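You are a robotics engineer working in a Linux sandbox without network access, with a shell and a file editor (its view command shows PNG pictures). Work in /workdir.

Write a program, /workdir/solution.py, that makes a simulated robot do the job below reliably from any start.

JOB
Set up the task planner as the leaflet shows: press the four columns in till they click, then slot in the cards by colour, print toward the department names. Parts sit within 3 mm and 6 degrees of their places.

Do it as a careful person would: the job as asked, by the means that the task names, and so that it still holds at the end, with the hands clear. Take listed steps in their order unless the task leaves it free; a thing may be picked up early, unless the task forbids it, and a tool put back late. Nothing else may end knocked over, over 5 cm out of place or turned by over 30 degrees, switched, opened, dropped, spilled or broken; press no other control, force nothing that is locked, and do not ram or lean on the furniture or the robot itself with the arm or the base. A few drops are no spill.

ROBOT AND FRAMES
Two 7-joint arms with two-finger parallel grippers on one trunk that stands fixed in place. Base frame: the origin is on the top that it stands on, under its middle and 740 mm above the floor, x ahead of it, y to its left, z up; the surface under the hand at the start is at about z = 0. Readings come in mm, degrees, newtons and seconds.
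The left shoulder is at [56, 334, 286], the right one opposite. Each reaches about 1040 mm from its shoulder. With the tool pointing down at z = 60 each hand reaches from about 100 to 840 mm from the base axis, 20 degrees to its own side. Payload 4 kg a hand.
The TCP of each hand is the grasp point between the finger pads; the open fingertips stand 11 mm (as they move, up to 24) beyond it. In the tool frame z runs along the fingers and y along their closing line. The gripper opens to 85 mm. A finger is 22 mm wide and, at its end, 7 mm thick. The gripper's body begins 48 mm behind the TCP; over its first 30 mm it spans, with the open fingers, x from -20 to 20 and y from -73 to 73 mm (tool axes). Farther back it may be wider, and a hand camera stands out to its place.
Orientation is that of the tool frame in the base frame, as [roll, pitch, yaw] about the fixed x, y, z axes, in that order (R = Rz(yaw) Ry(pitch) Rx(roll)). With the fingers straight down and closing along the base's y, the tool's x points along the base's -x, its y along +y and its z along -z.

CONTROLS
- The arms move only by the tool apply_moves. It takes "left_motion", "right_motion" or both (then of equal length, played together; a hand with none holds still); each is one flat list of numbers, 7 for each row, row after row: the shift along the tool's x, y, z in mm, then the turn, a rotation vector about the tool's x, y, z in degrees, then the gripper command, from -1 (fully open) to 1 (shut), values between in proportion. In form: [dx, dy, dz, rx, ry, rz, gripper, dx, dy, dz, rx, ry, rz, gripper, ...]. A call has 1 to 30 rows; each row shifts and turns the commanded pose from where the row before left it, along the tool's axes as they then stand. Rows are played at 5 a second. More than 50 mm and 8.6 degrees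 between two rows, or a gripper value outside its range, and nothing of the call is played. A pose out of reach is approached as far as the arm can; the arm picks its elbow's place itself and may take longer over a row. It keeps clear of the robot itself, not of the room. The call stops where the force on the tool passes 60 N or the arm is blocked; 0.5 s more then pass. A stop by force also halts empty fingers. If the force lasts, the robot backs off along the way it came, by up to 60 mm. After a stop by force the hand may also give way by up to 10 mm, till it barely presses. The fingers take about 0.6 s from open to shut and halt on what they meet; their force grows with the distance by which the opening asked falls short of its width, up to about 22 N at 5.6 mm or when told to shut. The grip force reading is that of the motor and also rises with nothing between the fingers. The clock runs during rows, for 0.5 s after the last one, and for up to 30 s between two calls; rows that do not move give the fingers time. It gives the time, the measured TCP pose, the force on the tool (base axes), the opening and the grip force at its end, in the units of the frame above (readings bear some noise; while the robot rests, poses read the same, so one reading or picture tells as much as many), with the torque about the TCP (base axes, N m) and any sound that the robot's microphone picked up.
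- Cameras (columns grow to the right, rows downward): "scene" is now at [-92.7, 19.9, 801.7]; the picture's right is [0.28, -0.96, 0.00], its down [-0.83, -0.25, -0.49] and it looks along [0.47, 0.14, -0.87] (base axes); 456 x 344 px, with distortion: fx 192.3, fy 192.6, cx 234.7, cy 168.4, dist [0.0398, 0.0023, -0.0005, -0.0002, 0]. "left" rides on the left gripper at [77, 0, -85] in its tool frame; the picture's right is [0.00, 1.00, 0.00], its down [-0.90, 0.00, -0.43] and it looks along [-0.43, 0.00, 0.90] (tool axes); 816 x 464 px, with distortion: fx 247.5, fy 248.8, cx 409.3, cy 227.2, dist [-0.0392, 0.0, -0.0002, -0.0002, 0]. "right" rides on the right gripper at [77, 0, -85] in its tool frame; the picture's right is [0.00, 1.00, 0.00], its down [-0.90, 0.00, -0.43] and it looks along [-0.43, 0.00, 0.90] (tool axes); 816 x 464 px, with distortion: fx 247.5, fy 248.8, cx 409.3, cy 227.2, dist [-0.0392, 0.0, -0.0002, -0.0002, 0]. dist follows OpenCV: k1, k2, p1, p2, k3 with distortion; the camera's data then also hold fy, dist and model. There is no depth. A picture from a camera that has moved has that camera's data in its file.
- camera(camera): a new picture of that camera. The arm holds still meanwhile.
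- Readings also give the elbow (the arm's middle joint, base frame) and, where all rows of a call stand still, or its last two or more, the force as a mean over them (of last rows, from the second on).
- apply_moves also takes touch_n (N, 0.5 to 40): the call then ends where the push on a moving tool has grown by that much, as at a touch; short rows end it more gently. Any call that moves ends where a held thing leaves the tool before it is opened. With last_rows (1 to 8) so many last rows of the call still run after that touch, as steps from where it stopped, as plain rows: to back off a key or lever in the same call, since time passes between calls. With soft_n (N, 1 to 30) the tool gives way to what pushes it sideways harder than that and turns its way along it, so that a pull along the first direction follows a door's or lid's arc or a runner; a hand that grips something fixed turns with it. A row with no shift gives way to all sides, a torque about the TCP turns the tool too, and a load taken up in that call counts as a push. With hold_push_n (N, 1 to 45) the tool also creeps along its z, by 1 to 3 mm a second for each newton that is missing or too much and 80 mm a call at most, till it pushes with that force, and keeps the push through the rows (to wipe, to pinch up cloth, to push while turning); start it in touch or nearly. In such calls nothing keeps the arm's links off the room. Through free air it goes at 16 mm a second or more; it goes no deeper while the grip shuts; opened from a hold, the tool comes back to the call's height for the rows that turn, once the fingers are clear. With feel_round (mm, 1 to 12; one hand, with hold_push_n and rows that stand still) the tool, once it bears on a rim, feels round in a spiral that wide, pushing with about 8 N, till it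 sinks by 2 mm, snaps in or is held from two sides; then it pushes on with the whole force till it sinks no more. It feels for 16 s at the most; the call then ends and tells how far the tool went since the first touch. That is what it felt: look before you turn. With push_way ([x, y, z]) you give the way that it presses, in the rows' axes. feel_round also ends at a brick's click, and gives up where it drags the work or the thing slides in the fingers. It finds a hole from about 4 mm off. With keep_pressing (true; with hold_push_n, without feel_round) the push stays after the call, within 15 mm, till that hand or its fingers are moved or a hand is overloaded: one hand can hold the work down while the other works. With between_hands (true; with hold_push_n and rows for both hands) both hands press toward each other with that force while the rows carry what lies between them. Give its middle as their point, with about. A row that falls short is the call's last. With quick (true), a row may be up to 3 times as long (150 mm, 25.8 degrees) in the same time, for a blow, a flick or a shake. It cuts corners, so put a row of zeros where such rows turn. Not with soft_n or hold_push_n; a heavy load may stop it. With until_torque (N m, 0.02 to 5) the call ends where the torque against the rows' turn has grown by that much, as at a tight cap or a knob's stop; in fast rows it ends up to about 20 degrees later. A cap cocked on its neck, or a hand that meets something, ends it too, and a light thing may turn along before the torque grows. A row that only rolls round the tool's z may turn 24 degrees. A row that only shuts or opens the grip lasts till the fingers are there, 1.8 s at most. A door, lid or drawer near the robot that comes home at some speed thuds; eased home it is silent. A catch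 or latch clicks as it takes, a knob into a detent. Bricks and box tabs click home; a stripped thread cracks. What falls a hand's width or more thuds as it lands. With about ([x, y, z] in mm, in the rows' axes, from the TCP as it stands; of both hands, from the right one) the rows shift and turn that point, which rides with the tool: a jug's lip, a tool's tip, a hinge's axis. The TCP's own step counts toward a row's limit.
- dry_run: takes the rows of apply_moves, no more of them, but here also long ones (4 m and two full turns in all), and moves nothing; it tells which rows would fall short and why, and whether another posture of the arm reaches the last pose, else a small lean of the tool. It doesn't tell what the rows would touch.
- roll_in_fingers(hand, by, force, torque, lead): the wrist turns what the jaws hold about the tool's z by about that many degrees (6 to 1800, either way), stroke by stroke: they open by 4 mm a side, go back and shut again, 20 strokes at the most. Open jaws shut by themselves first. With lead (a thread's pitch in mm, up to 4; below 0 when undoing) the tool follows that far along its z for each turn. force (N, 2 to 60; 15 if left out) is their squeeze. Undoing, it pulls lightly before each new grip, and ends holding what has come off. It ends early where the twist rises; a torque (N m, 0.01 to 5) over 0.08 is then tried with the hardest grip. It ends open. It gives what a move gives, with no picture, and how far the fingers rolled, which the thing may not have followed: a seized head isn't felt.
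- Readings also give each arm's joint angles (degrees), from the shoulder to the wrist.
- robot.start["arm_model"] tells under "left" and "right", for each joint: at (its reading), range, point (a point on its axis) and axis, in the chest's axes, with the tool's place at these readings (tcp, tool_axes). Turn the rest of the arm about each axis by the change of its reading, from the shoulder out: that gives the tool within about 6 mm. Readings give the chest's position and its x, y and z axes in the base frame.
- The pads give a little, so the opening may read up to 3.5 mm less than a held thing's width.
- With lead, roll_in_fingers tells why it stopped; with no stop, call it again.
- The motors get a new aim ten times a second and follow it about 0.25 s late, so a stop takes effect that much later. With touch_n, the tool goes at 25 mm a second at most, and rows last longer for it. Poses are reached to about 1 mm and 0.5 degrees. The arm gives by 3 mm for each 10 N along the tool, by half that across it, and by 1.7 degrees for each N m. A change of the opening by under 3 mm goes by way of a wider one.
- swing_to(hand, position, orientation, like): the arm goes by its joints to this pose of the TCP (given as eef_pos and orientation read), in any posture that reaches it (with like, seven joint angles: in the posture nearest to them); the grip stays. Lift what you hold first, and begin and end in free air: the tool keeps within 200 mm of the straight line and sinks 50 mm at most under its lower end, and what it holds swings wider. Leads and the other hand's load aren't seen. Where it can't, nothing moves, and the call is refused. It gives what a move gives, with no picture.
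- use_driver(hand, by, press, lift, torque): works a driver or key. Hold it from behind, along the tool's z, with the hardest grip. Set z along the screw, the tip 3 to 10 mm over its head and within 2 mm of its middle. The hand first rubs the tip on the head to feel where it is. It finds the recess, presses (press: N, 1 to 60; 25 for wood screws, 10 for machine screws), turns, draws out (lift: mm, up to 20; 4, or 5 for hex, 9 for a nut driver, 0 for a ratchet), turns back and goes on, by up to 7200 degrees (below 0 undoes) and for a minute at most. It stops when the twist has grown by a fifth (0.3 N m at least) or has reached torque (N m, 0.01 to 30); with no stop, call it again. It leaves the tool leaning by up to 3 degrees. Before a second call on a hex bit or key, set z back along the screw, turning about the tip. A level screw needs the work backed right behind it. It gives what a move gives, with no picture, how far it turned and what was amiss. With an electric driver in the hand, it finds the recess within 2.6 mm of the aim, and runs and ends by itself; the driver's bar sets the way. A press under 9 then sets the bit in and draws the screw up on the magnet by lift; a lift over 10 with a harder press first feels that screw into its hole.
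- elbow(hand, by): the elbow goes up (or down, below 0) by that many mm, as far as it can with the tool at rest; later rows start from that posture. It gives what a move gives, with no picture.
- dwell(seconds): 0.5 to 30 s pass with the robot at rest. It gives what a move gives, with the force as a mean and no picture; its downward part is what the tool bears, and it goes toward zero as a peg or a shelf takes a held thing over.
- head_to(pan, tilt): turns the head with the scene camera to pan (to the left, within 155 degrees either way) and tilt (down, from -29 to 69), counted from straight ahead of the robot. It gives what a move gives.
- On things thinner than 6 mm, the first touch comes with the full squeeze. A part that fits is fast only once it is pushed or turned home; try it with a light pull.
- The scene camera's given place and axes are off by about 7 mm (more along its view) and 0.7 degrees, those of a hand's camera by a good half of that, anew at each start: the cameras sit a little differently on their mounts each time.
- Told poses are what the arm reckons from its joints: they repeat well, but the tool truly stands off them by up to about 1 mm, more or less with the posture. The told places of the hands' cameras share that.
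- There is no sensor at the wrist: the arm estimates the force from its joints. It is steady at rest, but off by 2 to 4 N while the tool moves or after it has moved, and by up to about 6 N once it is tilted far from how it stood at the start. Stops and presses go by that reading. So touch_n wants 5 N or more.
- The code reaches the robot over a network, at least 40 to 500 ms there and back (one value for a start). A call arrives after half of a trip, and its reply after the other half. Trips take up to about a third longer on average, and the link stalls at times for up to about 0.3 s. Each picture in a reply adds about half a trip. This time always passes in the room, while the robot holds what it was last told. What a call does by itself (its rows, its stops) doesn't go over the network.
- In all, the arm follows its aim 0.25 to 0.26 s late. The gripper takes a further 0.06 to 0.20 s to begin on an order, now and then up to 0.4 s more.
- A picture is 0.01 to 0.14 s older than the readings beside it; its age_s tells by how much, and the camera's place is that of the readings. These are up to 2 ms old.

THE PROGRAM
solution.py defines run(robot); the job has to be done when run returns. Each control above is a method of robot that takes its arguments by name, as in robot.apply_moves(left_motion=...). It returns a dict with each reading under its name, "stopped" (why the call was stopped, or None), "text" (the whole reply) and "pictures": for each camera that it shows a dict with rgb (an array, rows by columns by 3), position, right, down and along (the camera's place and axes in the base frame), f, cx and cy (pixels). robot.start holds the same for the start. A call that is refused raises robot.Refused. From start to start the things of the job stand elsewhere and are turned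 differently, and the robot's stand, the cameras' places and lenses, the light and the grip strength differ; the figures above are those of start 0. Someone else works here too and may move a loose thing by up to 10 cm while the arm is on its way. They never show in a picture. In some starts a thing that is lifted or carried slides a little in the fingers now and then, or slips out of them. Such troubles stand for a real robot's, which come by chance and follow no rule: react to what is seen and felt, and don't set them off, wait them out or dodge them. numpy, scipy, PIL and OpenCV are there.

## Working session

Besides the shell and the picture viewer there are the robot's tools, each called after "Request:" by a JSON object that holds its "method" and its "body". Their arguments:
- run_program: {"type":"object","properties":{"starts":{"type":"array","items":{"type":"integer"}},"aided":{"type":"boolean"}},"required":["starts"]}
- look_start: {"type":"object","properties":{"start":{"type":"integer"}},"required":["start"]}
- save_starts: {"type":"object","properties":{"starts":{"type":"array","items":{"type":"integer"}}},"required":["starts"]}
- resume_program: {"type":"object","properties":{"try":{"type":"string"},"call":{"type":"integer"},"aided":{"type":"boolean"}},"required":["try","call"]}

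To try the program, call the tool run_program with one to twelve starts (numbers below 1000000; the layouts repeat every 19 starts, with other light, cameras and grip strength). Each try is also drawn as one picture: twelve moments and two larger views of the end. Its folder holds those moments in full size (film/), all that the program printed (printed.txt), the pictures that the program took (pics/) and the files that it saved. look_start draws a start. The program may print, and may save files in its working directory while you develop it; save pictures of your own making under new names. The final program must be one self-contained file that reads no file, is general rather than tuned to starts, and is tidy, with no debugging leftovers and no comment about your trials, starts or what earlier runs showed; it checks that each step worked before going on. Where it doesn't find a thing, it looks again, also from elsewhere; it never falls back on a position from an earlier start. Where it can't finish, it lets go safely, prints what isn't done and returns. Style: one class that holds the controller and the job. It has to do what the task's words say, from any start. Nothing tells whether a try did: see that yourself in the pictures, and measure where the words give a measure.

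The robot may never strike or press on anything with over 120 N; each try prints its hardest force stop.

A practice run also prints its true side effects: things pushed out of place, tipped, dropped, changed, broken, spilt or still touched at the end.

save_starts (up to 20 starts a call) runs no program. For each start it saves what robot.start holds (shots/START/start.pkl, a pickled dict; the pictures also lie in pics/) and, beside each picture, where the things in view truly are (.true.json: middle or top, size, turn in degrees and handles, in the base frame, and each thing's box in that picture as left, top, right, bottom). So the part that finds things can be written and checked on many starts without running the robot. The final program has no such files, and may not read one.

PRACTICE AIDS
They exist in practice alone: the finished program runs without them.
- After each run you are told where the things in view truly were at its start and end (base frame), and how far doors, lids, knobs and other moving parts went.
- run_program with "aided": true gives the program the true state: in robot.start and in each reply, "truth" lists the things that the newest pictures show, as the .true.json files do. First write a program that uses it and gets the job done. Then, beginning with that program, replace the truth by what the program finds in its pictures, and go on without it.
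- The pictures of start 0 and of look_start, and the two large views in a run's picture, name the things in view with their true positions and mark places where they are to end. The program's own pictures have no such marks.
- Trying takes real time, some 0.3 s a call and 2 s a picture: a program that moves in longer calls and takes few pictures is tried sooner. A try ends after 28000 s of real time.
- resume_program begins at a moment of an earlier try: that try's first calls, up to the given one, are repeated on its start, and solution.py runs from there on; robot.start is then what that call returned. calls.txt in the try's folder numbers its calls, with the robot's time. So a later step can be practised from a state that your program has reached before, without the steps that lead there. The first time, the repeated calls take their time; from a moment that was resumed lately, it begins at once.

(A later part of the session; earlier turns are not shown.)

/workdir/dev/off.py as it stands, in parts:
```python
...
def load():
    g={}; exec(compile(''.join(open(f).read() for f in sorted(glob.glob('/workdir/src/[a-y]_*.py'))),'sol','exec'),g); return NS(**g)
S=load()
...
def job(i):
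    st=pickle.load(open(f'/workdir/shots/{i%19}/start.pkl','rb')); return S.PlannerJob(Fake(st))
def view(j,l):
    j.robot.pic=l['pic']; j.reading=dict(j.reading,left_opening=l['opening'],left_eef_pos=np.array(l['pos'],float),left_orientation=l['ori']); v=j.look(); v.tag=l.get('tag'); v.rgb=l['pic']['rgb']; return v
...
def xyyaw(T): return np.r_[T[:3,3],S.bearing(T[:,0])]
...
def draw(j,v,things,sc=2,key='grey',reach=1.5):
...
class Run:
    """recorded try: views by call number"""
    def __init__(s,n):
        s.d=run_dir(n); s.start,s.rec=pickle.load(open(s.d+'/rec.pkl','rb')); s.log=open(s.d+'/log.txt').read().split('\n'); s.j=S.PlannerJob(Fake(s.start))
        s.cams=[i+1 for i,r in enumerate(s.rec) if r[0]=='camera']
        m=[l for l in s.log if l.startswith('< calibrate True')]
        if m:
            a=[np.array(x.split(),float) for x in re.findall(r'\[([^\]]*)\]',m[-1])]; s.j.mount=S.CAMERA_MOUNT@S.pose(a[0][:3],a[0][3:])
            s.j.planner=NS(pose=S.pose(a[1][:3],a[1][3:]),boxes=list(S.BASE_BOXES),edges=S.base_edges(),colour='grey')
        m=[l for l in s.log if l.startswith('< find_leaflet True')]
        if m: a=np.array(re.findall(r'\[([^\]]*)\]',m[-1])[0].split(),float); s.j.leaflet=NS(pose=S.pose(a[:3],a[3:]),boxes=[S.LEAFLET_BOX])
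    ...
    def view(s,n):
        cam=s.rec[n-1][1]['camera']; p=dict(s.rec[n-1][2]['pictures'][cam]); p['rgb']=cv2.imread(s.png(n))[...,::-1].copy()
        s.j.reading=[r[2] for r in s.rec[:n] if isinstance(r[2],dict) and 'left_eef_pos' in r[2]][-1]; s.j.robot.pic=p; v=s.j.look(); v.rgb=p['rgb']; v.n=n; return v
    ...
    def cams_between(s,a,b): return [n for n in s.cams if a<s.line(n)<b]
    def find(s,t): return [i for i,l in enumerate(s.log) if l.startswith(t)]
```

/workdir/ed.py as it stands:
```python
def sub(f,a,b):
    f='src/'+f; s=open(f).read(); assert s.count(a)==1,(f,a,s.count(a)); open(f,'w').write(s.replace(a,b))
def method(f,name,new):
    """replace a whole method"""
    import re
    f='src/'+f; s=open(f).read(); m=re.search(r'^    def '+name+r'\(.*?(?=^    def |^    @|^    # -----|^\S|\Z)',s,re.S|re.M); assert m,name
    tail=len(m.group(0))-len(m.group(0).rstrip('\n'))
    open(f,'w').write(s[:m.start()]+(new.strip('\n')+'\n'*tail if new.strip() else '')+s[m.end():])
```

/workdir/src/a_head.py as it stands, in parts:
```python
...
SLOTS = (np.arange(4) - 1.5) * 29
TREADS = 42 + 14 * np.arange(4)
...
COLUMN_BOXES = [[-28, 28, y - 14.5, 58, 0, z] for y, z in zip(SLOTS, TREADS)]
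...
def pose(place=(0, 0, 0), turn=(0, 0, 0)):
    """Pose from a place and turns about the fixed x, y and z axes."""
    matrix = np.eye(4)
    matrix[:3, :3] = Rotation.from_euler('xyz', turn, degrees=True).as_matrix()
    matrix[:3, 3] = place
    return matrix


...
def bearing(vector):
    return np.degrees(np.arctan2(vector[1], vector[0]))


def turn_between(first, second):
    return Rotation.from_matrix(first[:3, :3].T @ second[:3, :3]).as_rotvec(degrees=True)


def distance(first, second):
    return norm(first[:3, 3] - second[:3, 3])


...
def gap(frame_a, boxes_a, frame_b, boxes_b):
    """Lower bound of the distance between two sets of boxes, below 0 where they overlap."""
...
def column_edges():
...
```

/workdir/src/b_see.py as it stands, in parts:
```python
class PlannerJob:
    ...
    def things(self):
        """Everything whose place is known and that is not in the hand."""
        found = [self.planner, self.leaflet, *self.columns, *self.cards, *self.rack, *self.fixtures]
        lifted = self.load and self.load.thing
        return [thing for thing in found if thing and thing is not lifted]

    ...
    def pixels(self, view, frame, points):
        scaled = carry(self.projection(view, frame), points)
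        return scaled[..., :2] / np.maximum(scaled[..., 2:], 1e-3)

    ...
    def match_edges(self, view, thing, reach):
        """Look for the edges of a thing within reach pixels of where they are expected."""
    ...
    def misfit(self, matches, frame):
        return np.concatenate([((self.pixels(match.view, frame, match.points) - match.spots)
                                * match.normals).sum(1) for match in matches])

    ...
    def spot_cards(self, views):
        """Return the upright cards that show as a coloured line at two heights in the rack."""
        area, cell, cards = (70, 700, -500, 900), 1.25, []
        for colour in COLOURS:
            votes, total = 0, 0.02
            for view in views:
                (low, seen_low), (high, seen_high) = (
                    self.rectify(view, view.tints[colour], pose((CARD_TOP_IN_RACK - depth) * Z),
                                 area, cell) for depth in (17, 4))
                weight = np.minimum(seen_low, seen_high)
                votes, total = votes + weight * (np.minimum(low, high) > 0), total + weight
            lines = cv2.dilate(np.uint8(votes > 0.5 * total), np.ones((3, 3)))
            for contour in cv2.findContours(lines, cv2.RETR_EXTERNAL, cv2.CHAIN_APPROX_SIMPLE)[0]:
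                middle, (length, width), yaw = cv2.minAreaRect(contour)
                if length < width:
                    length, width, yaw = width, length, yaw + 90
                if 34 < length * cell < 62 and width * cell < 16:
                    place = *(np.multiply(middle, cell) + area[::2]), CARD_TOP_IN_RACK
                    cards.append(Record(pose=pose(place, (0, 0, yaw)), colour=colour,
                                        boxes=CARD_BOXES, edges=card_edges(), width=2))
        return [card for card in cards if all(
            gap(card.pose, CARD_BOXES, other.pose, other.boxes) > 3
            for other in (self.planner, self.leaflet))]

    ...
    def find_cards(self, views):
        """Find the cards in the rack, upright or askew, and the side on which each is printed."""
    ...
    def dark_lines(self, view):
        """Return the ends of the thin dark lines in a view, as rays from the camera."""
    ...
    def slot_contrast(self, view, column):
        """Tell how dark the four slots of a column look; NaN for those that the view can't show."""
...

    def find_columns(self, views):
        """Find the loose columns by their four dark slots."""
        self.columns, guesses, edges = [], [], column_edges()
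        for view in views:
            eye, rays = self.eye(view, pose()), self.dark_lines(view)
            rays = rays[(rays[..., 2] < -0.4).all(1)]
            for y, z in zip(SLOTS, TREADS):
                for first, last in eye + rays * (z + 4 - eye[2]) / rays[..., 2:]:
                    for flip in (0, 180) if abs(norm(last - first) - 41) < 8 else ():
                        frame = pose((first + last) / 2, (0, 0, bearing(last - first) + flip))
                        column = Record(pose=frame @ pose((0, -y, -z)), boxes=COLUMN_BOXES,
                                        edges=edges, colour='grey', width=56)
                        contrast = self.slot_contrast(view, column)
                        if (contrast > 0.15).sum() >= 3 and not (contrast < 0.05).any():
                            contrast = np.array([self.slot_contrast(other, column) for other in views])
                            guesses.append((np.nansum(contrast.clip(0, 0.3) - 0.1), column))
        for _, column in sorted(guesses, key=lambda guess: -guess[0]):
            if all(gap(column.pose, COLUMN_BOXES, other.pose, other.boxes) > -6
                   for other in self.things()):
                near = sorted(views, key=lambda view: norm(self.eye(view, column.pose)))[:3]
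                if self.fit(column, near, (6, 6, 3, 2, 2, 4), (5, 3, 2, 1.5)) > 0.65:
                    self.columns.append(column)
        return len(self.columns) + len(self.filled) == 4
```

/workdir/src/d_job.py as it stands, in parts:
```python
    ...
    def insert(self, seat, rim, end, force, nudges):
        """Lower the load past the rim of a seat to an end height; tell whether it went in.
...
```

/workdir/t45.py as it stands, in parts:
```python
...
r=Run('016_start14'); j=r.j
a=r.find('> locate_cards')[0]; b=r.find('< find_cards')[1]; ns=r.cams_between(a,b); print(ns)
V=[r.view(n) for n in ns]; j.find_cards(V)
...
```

View /workdir/o.png

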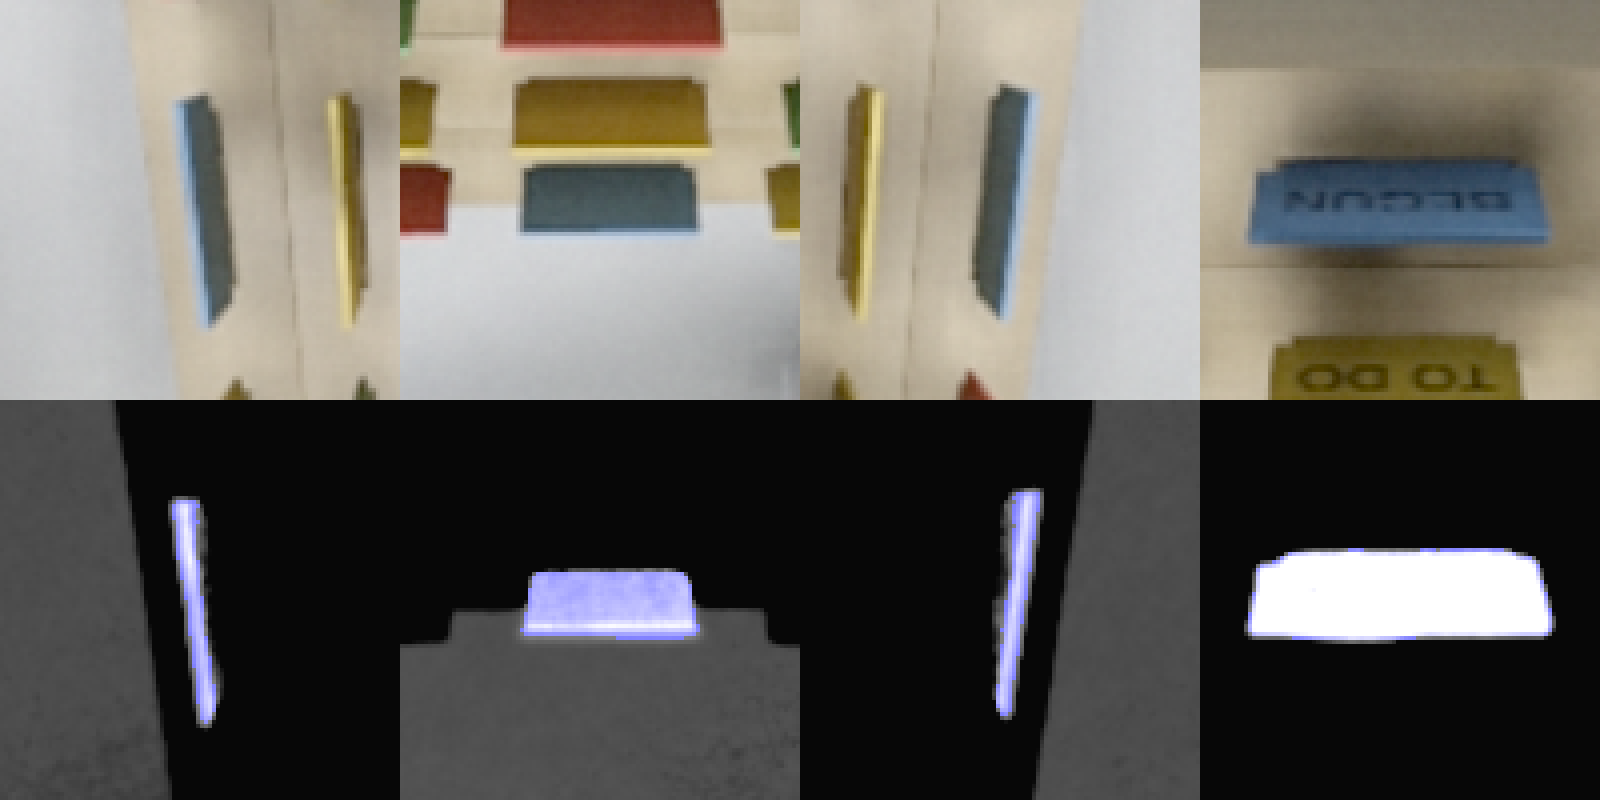

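```bash
cd /workdir && cat > t46.py <<'EOF'
"""card spotting variants on recorded rings"""
import sys; sys.path.insert(0,'dev')
import off
from off import *
src=''.join(open(f).read() for f in sorted(glob.glob('/workdir/src/[a-y]_*.py')))
VAR={}
for d in ((17,4),(13,3),(10,2),(8,1)):
    g={}; exec(src.replace('in (17, 4))',f'in {d})'),g); VAR[d]=g['PlannerJob'].spot_cards
names=[os.path.basename(d) for d in sorted(glob.glob('runs/01[4-6]_*')) if os.path.exists(d+'/rec.pkl')]
for name in names:
    r=Run(name); j=r.j; T=[t for t in r.start['truth'] if 'card' in t['name']]
    a=r.find('> locate_cards')[0]; b=[k for k in r.find('< find_cards') if k>a][0]
    out=[]
    for ns in (r.cams_between(a,b), r.cams[:10]):
        V=[r.view(n) for n in ns]
        for d,f in VAR.items():
            sp=f(j,V); E=np.array([[np.linalg.norm(c.pose[:2,3]-t['centre'][:2])+99*(c.colour not in t['name']) for t in T] for c in sp]).reshape(-1,len(T))
            out.append(f"{(E.min(0)<8).sum() if len(E) else 0}+{(E.min(1)>=8).sum() if len(E) else 0}({E.min(1)[E.min(1)<8].max() if len(E) else 0:.1f})")
        out.append('|')
    print(name,len(T),*out,flush=True)
EOF
python3 t46.py
```

```text
014_start0 15 15+0(1.1) 15+0(1.2) 15+0(1.7) 15+0(2.1) | 15+0(1.4) 15+0(1.6) 15+0(1.9) 15+0(2.2) |
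014_start1 15 15+0(2.6) 15+0(2.6) 15+0(3.0) 15+0(3.3) | 15+0(3.1) 15+0(3.4) 15+0(3.8) 15+0(3.9) |
014_start2 15 15+0(2.3) 15+0(2.3) 15+1(2.5) 15+1(3.1) | 15+0(1.8) 15+0(1.9) 15+0(2.5) 15+0(2.5) |
014_start3 15 15+0(2.2) 15+1(2.5) 15+1(3.3) 15+1(2.9) | 15+0(6.6) 15+0(2.3) 15+0(3.0) 15+0(3.5) |
014_start4 15 15+0(2.3) 15+0(2.0) 15+1(2.4) 15+1(2.9) | 15+0(2.1) 15+1(2.3) 15+1(2.3) 15+1(2.8) |
014_start5 15 15+0(2.2) 15+0(2.9) 15+0(3.2) 15+1(3.4) | 15+0(3.9) 15+0(2.9) 15+0(2.5) 15+0(2.4) |
015_start13 15 15+0(4.2) 15+0(4.8) 15+0(4.2) 15+1(4.2) | 15+0(3.8) 15+0(3.9) 15+0(4.2) 15+0(4.3) |
015_start15 15 15+0(2.0) 15+1(2.0) 15+1(2.9) 15+1(2.9) | 15+0(1.9) 15+0(2.2) 15+0(2.5) 15+0(2.9) |
015_start4 15 15+0(2.2) 15+0(2.0) 15+0(2.5) 15+1(2.8) | 15+2(2.0) 15+1(2.1) 15+1(2.7) 15+2(3.0) |
015_start5 15 15+0(2.8) 15+0(2.8) 15+0(3.1) 15+0(3.5) | 15+0(3.4) 15+0(2.7) 15+0(2.4) 15+0(2.2) |
016_start10 15 15+0(1.5) 15+0(1.9) 15+0(2.3) 15+0(2.3) | 14+0(1.9) 15+0(1.9) 15+0(2.5) 15+0(3.5) |
016_start11 15 15+0(1.9) 15+0(1.5) 15+0(2.1) 15+0(2.4) | 15+0(2.3) 15+0(1.7) 15+0(2.6) 15+0(2.9) |
016_start12 15 15+0(2.7) 15+0(2.5) 15+0(2.9) 15+0(3.4) | 12+3(7.5) 10+5(2.5) 10+5(2.7) 10+5(2.7) |
016_start14 15 14+0(2.1) 15+1(2.3) 15+1(3.1) 15+1(3.4) | 14+0(2.3) 15+0(2.2) 15+0(2.3) 15+0(2.7) |
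016_start16 15 14+0(2.6) 15+1(4.2) 15+2(4.1) 15+2(4.1) | 14+0(2.5) 15+0(2.5) 15+0(2.2) 15+0(3.2) |
016_start18 15 15+0(1.4) 15+0(1.4) 15+0(2.0) 15+0(2.0) | 15+0(1.4) 15+0(1.5) 15+0(2.0) 15+0(2.1) |
016_start6 15 15+0(1.9) 15+1(2.6) 15+2(2.6) 15+1(3.4) | 15+0(1.9) 15+0(2.3) 15+0(2.3) 15+0(2.6) |
016_start7 15 15+0(1.7) 15+1(1.9) 15+1(1.9) 15+1(2.5) | 15+0(2.7) 15+0(1.4) 15+0(1.9) 15+0(2.1) |
016_start8 15 15+0(2.2) 15+1(2.3) 15+1(2.9) 15+1(3.6) | 15+0(2.6) 15+0(2.6) 15+0(3.3) 15+0(4.2) |
016_start9 15 15+1(3.0) 15+1(2.8) 15+2(3.0) 15+2(3.3) | 14+0(2.2) 15+0(2.4) 15+0(2.8) 15+0(3.3) |
```

```bash
cd /workdir && cat > e1.py <<'EOF'
from ed import *
sub('b_see.py', "for depth in (17, 4))", "for depth in (12, 3))")
method('b_see.py','find_columns','''
    def find_columns(self, views):
        """Find the loose columns by their four dark slots."""
        self.columns, guesses, edges = [], [], column_edges()
        for view in views:
            eye, rays = self.eye(view, pose()), self.dark_lines(view)
            rays = rays[(rays[..., 2] < -0.4).all(1)]
            for y, z in zip(SLOTS, TREADS):
                for first, last in eye + rays * (z + 4 - eye[2]) / rays[..., 2:]:
                    for flip in (0, 180) if abs(norm(last - first) - 41) < 8 else ():
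                        frame = pose((first + last) / 2, (0, 0, bearing(last - first) + flip))
                        column = Record(pose=frame @ pose((0, -y, -z)), boxes=COLUMN_BOXES,
                                        edges=edges, colour='grey', width=56)
                        contrast = self.slot_contrast(view, column)
                        if (contrast > 0.15).sum() >= 3 and not (contrast < 0.05).any():
                            contrast = np.array([self.slot_contrast(other, column) for other in views])
                            guesses.append((np.nansum(contrast.clip(0, 0.3) - 0.1), column, view))
        for _, column, view in sorted(guesses, key=lambda guess: -guess[0]):
            if all(gap(column.pose, COLUMN_BOXES, other.pose, other.boxes) > -6
                   for other in self.things()):
                if self.fit(column, [view], (6, 6, 3, 2, 2, 4), (5, 3, 2, 1.5)) > 0.8:
                    self.columns.append(column)
        return len(self.columns) + len(self.filled) == 4
''')
EOF
python3 e1.py; cat > t47.py <<'EOF'
"""find_cards / find_columns on recorded surveys"""
import sys; sys.path.insert(0,'dev')
from off import *
names=sys.argv[1:] or [os.path.basename(d) for d in sorted(glob.glob('runs/01[4-9]_*')) if os.path.exists(d+'/rec.pkl')]
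for name in names:
    r=Run(name); j=r.j; T=[t for t in r.start['truth'] if 'card' in t['name']]
    a=r.find('> locate_cards')[0]; b=[k for k in r.find('< find_cards') if k>a][0]
    f=j.fit; got=[]
    def fit(t,v,*a):
        s=f(t,v,*a); got.append((s,t)); return s
    j.fit=fit
    V=[r.view(n) for n in r.cams_between(a,b)]; j.find_cards(V)
    ok=lambda c:min(np.linalg.norm(c.pose[:2,3]-t['centre'][:2])+99*(c.colour not in t['name']) for t in T)<8
    print(name,len(j.cards),'true min %.2f'%min(s for s,c in got if ok(c)),'false',[round(s,2) for s,c in got if not ok(c)],end=' | ')
    V=[r.view(n) for n in r.cams[:10]]; got.clear(); t0=time.time(); res=j.find_columns(V); t0=time.time()-t0
    ref=[l for l in r.log if l.startswith('< find_columns')][0]; ref=[np.array(x.split(),float) for x in re.findall(r'\[([^\]]*)\]',ref)]
    d=[min((np.linalg.norm(inv[:3,3]),np.linalg.norm(S.turn_between(np.eye(4),inv))) for inv in (np.linalg.inv(S.pose(p[:3],p[3:]))@c.pose for p in ref)) for c in j.columns]
    near=lambda c:any(S.distance(c.pose,o.pose)<10 and c.pose[:3,0]@o.pose[:3,0]>.9 for o in j.columns)
    print(res,len(got),'%.1fs'%t0,[round(float(s),2) for s,c in got if any(c is o for o in j.columns)],'false max %.2f'%max([0]+[s for s,c in got if not near(c)]),np.round(d,1).tolist(),flush=True)
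EOF
python3 t47.py
```

```text
014_start0 15 true min 0.64 false [] | True 4 0.8s [1.0, 0.97, 0.96, 0.98] false max 0.00 [[1.0, 0.2], [0.4, 0.2], [1.7, 0.7], [1.9, 0.3]]
014_start1 15 true min 0.67 false [] | True 4 0.7s [0.9, 0.99, 0.98, 0.95] false max 0.00 [[0.8, 0.5], [3.1, 0.8], [1.1, 0.7], [0.4, 0.1]]
014_start2 15 true min 0.61 false [np.float64(0.07)] | True 4 1.4s [0.97, 0.98, 0.97, 0.97] false max 0.00 [[0.6, 0.2], [1.8, 0.9], [0.6, 0.6], [1.2, 0.4]]
014_start3 15 true min 0.70 false [np.float64(0.04)] | True 4 1.6s [0.98, 0.99, 0.83, 1.0] false max 0.00 [[2.6, 0.6], [1.5, 0.7], [4.8, 5.3], [2.8, 1.4]]
014_start4 15 true min 0.63 false [np.float64(0.04)] | False 5 0.7s [0.98, 0.98, 0.98] false max 0.43 [[1.4, 0.7], [0.3, 0.0], [0.3, 0.0]]
014_start5 15 true min 0.64 false [] | True 4 0.8s [0.97, 0.97, 0.99, 0.95] false max 0.00 [[1.6, 1.5], [0.2, 0.1], [0.3, 0.1], [0.6, 0.2]]
015_start13 15 true min 0.61 false [] | True 4 1.0s [0.99, 0.97, 0.94, 0.97] false max 0.00 [[0.6, 0.3], [1.3, 1.2], [0.5, 0.1], [0.8, 0.2]]
015_start15 15 true min 0.72 false [np.float64(0.16)] | False 3 1.0s [0.97, 0.98, 0.97] false max 0.00 [[1.1, 1.1], [0.4, 0.5], [0.5, 0.1]]
015_start4 15 true min 0.67 false [np.float64(0.12)] | False 4 0.7s [0.99, 0.98, 0.97] false max 0.41 [[1.2, 0.4], [0.3, 0.1], [0.3, 0.1]]
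015_start5 15 true min 0.74 false [] | True 4 0.8s [0.98, 0.98, 0.97, 0.99] false max 0.00 [[0.5, 0.3], [0.4, 0.0], [0.5, 0.1], [0.5, 0.2]]
016_start10 15 true min 0.75 false [] | False 3 1.1s [0.97, 0.99, 0.94] false max 0.00 [[0.4, 0.4], [0.6, 0.3], [0.2, 0.1]]
016_start11 15 true min 0.55 false [] | True 4 0.8s [0.99, 0.99, 0.95, 0.98] false max 0.00 [[2.0, 0.6], [0.3, 0.1], [1.0, 1.2], [0.4, 0.1]]
016_start12 15 true min 0.73 false [] | True 4 1.1s [0.98, 0.99, 0.99, 0.98] false max 0.00 [[0.2, 0.3], [2.0, 0.7], [0.9, 0.6], [1.1, 0.4]]
016_start14 15 true min 0.60 false [np.float64(0.09)] | True 4 1.2s [0.99, 1.0, 0.99, 0.9] false max 0.00 [[1.2, 1.2], [0.7, 0.2], [0.7, 0.4], [4.7, 7.3]]
016_start16 15 true min 0.63 false [np.float64(0.21)] | True 6 1.2s [0.96, 1.0, 0.98, 0.96] false max 0.55 [[1.4, 0.6], [1.4, 0.6], [104.9, 94.7], [0.2, 0.1]]
016_start18 15 true min 0.53 false [] | True 4 1.0s [0.99, 1.0, 0.98, 0.97] false max 0.00 [[1.7, 0.5], [1.3, 0.8], [0.3, 0.1], [0.5, 0.5]]
016_start6 15 true min 0.58 false [np.float64(0.1)] | True 4 0.7s [0.99, 0.98, 0.98, 0.97] false max 0.00 [[1.2, 0.5], [0.5, 0.2], [1.9, 0.9], [2.3, 1.2]]
016_start7 15 true min 0.63 false [np.float64(0.08)] | True 4 1.0s [0.97, 0.95, 0.99, 0.95] false max 0.00 [[0.6, 0.1], [1.3, 0.4], [1.9, 0.7], [0.5, 0.2]]
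016_start8 15 true min 0.61 false [np.float64(0.17)] | True 4 1.1s [0.99, 0.99, 0.97, 0.99] false max 0.00 [[1.1, 0.6], [0.5, 0.4], [0.2, 0.2], [1.3, 0.3]]
016_start9 15 true min 0.59 false [np.float64(0.1)] | True 4 1.1s [0.93, 0.97, 0.97, 0.98] false max 0.00 [[1.7, 1.6], [1.0, 0.3], [0.6, 0.5], [0.9, 0.4]]
```

```bash
cd /workdir && grep -B7 -A1 "sight False" runs/016_start12/log.txt | cut -c1-150; grep -E "^< find_columns|^column" runs/016_start12/log.txt | cut -c1-200; echo; grep -B6 -A1 "sight False" runs/016_start8/log.txt | cut -c1-150; grep -B12 -A8 "left the tool" runs/016_start9/log.txt | cut -c1-180;  grep -B6 -A3 "left the tool" runs/016_start14/log.txt | cut -c1-180
```

```text
#116 swing 0  t 325.60 [410.  514.5 156.4] F [-1.5 -0.2 -1.2] o 71.60 J [-40  24 -12 108   1  50 -93]  
#117 apply 2  t 327.00 [410.  514.5 156.4] F [-1.7  0.  -1.1] o 71.60   
#118 camera 
   fit grey 0.89 [-0.9  0.7  0.5  0.2  0.4  0. ]
#119 apply 3  t 329.80 [409.5 514.6 117.2] F [-0.9 -0.4 -0.5] o 71.60   
#120 camera 
   fit grey 0.14 [ 0.8 -0.1 -0.5 -1.1 -0.3  1.9]
< sight False
#121 apply 4  t 332.70 [409.4 514.5 117.1] F [-1.5 -0.5 -0.4] o 71.60   
#122 apply 3  t 334.50 [409.3 515.8 156.2] F [ 0.1  0.  -1.3] o 71.60   
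#123 camera 
   fit grey 0.22 [ 1.8 -0.5  0.1  0.3 -0.2  1.6]
< sight False
> locate_columns
< find_columns True [ 245.6  449.2    4.9   -0.2   -0.4 -120.4] [ 220.8  312.     7.2    0.3    0.5 -165.6] [424.4 342.4   6.    0.1  -0.6 -86.1] [416.4 503.9   3.9  -4.    1.5  32.1]
column 2 [ 220.8  312.     7.2    0.3    0.5 -165.6] [ -0.   37.7  72.8 180.   30.   90. ]
column 1 [424.4 342.4   6.    0.1  -0.6 -86.1] [  -0.     9.    63.4 -180.     0.    90. ]
column 3 [ 245.6  449.2    4.9   -0.2   -0.4 -120.4] [   0.    10.7   63.3 -180.    -5.   -90. ]
column 0 [416.4 503.9   3.9  -4.    1.5  32.1] [  -0.     9.    63.4 -180.     0.    90. ]
< find_columns True [444.6 559.2   1.1   0.6   0.   34. ]
column 0 [444.6 559.2   1.1   0.6   0.   34. ] [ -0.    9.   63.4 180.    0.  -90. ]

#427 apply 4  t 915.70 [284.9 158.8 151.5] F [-1.2 -2.8  0.8] o 18.00   
#428 apply 1  t 916.50 [284.7 159.  158.8] F [-2.2 -2.  -0.5] o 18.00   
#429 swing 0  t 919.40 [306.1 -92.7 159.7] F [ 0.3 -3.3 -0.1] o 18.00 J [  76   29   29  101  -27   48 -126]  
#430 apply 4  t 920.80 [306.  -92.4 108.2] F [ 0.1 -4.8  1.7] o 18.00   
#431 camera 
   fit green 0.52 [-0.   0.   0.  -0.   0.  -0.6]
< sight False
#432 apply 4  t 922.60 [306.  -92.3 108.3] F [ 0.4 -4.6  1.1] o 18.00   
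#433 apply 2  t 923.60 [306.1 -92.4 108.3] F [ 0.4 -3.3  0.6] o 18.00   
#434 camera 
   fit green 0.48 [ 0.   0.1  0.  -0.  -0.  -0.5]
< sight False
> locate_cards
< look_holding [   0.4    5.4   63.  -180.    10.2  -89.7]
   fit planner 0.79 [-0.2 -0.2 -0.5 -0.   0.  -0. ]
#136 apply 3  t 327.70 [278.4 240.9  91.3] F [-1.2  0.4 -0.9] o 56.00   
#137 apply 2  t 328.80 [278.2 241.7  91. ] F [-1.1  0.2 -2.9] o 56.00   
#138 apply 20 14 t 333.20 [279.  241.3  71. ] F [-0.9  0.8 -0.1] o 56.00  HEARD snap STOP stopped in row 18 (left hand): the force on the tool changed by as much as was asked; the 
short -0.20 3
< insert True
> release
#139 apply 4  t 335.20 [278.7 242.8  70.9] F [-0.7  1.2 -1. ] o 59.50  HEARD pop 
#140 apply 4  t 336.70 [279.7 242.5 101.4] F [-0.7 -0.1 -0.8] o 59.50   
> press_at
#141 apply 4  t 340.30 [279.5 242.8 102.3] F [0.1 0.2 2.4] o 0.00   
#142 apply 3  t 341.50 [278.7 242.5 116.8] F [-0.7 -0.7 -0.2] o 0.00   STOP stopped in row 3 (left hand): the held thing left the tool; the commanded pose is now the measured one
#143 apply 2  t 342.70 [278.4 242.6 160.8] F [ 0.   0.2 -1. ] o 0.00   
#144 swing 0  t 346.10 [250.5  26.4 168.9] F [ 0.3 -1.   1.2] o 0.00 J [ 48  18 -12 114   5  48  32]  
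#145 apply 2  t 347.20 [250.6  26.7 168.6] F [0.  0.1 0.4] o 0.00   
#146 camera 
   fit planner 0.92 [ 0.1  0.7  0.3 -0.  -0.  -0. ]
#147 apply 3  t 349.40 [252.9  26.4 130.3] F [ 1.  -0.1  0.2] o 0.00   
#148 apply 19 10 t 353.80 [252.7  27.3 101.1] F [ 0.  -0.2  0.8] o 0.00  HEARD snap STOP stopped in row 18 (left hand): the force on the tool changed by as much as was asked; the c
pressed -1.50 True 3
< insert True
> release
#246 apply 4  t 703.00 [390.   16.9  71.1] F [-0.2 -0.7  0. ] o 59.70   
#247 apply 4  t 704.50 [390.2  17.6 101.2] F [-1.4 -0.9 -1.8] o 59.70   
> press_at
#248 apply 4  t 707.00 [389.8  17.5 103.2] F [-3.4  1.5  3.4] o 0.00   
#249 apply 3  t 708.20 [389.7  16.1 118.2] F [-0.3  0.1  0.1] o 0.00   STOP stopped in row 3 (left hand): the held thing left the tool; the commanded pose is now the measured one
#250 apply 2  t 709.40 [389.3  18.3 160.8] F [-0.2 -0.6  0. ] o 0.00   
#251 swing 0  t 720.90 [371.8 233.7 169. ] F [-0.1 -0.2  1.2] o 0.00 J [  10   14   -8  120    3   46 -117]  
#252 apply 2  t 722.00 [371.7 233.7 168.9] F [-0.2  0.1  1.3] o 0.00   
```

```bash
cd /workdir && cat > t48.py <<'EOF'
import sys; sys.path.insert(0,'dev')
from off import *
inv=np.linalg.inv
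sh=[]
for d in sorted(glob.glob('runs/01[5-9]_*/log.txt')):
    L=open(d).read().split('\n')
    sh+=[float(L[i-1].split()[2]) for i,l in enumerate(L) if l.startswith('< sight') and 'grey' not in L[i-1] and 'fit' in L[i-1]]
print(len(sh),np.sort(sh)[:25],np.median(sh))
r=Run('016_start8'); j=r.j
st=pickle.load(open(r.d+'/states.pkl','rb')); vars(j).update(pickle.loads(st[max(k for k in st if k<431)]))
v=r.view(431); c=min(j.cards,key=lambda c:np.linalg.norm(c.pose[:2,3]-(306,-97)))
print(j.fit(c,[v],(0.2,5,.1,.1,.1,1),(7,4,3,2)),xyyaw(c.pose)); m=j.match_edges(v,c,2); print(m.tried,j.misfit([m],c.pose).round(1))
a=draw(j,v,[c],5,'green'); b=cv2.resize(v.rgb[::-1,::-1,::-1],None,fx=5,fy=5); u=j.pixels(v,c.pose,np.array([[0,0,-5.]]))[0]*5; x,y=int(a.shape[1]-u[0]),int(a.shape[0]-u[1])
cv2.imwrite('o.png',np.hstack([k[y-400:y+400,x-300:x+300] for k in (a,b)]))
EOF
python3 t48.py
```

```text
169 [0.48 0.52 0.56 0.6  0.61 0.62 0.64 0.66 0.66 0.67 0.68 0.68 0.68 0.69 0.69 0.7  0.7  0.71 0.71 0.71 0.72 0.72 0.72 0.72 0.74] 0.9
0.52 [304.64 -96.34  65.39 -88.4 ]
50 [-1.1 -1.6 -1.6 -1.6 -1.5 -1.5 -1.5  0.5  0.4  2.  -0.1 -0.  -0.  -0.  -0.   0.   0.3  0.4  0.4  0.5  0.5  0.6  0.  -0.1 -0.   0.   0.1 -0.   1.6  1.7  1.7  1.9  1.9  2.   0.   0.  -0.  -0.1 -0.
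  0. ]
```

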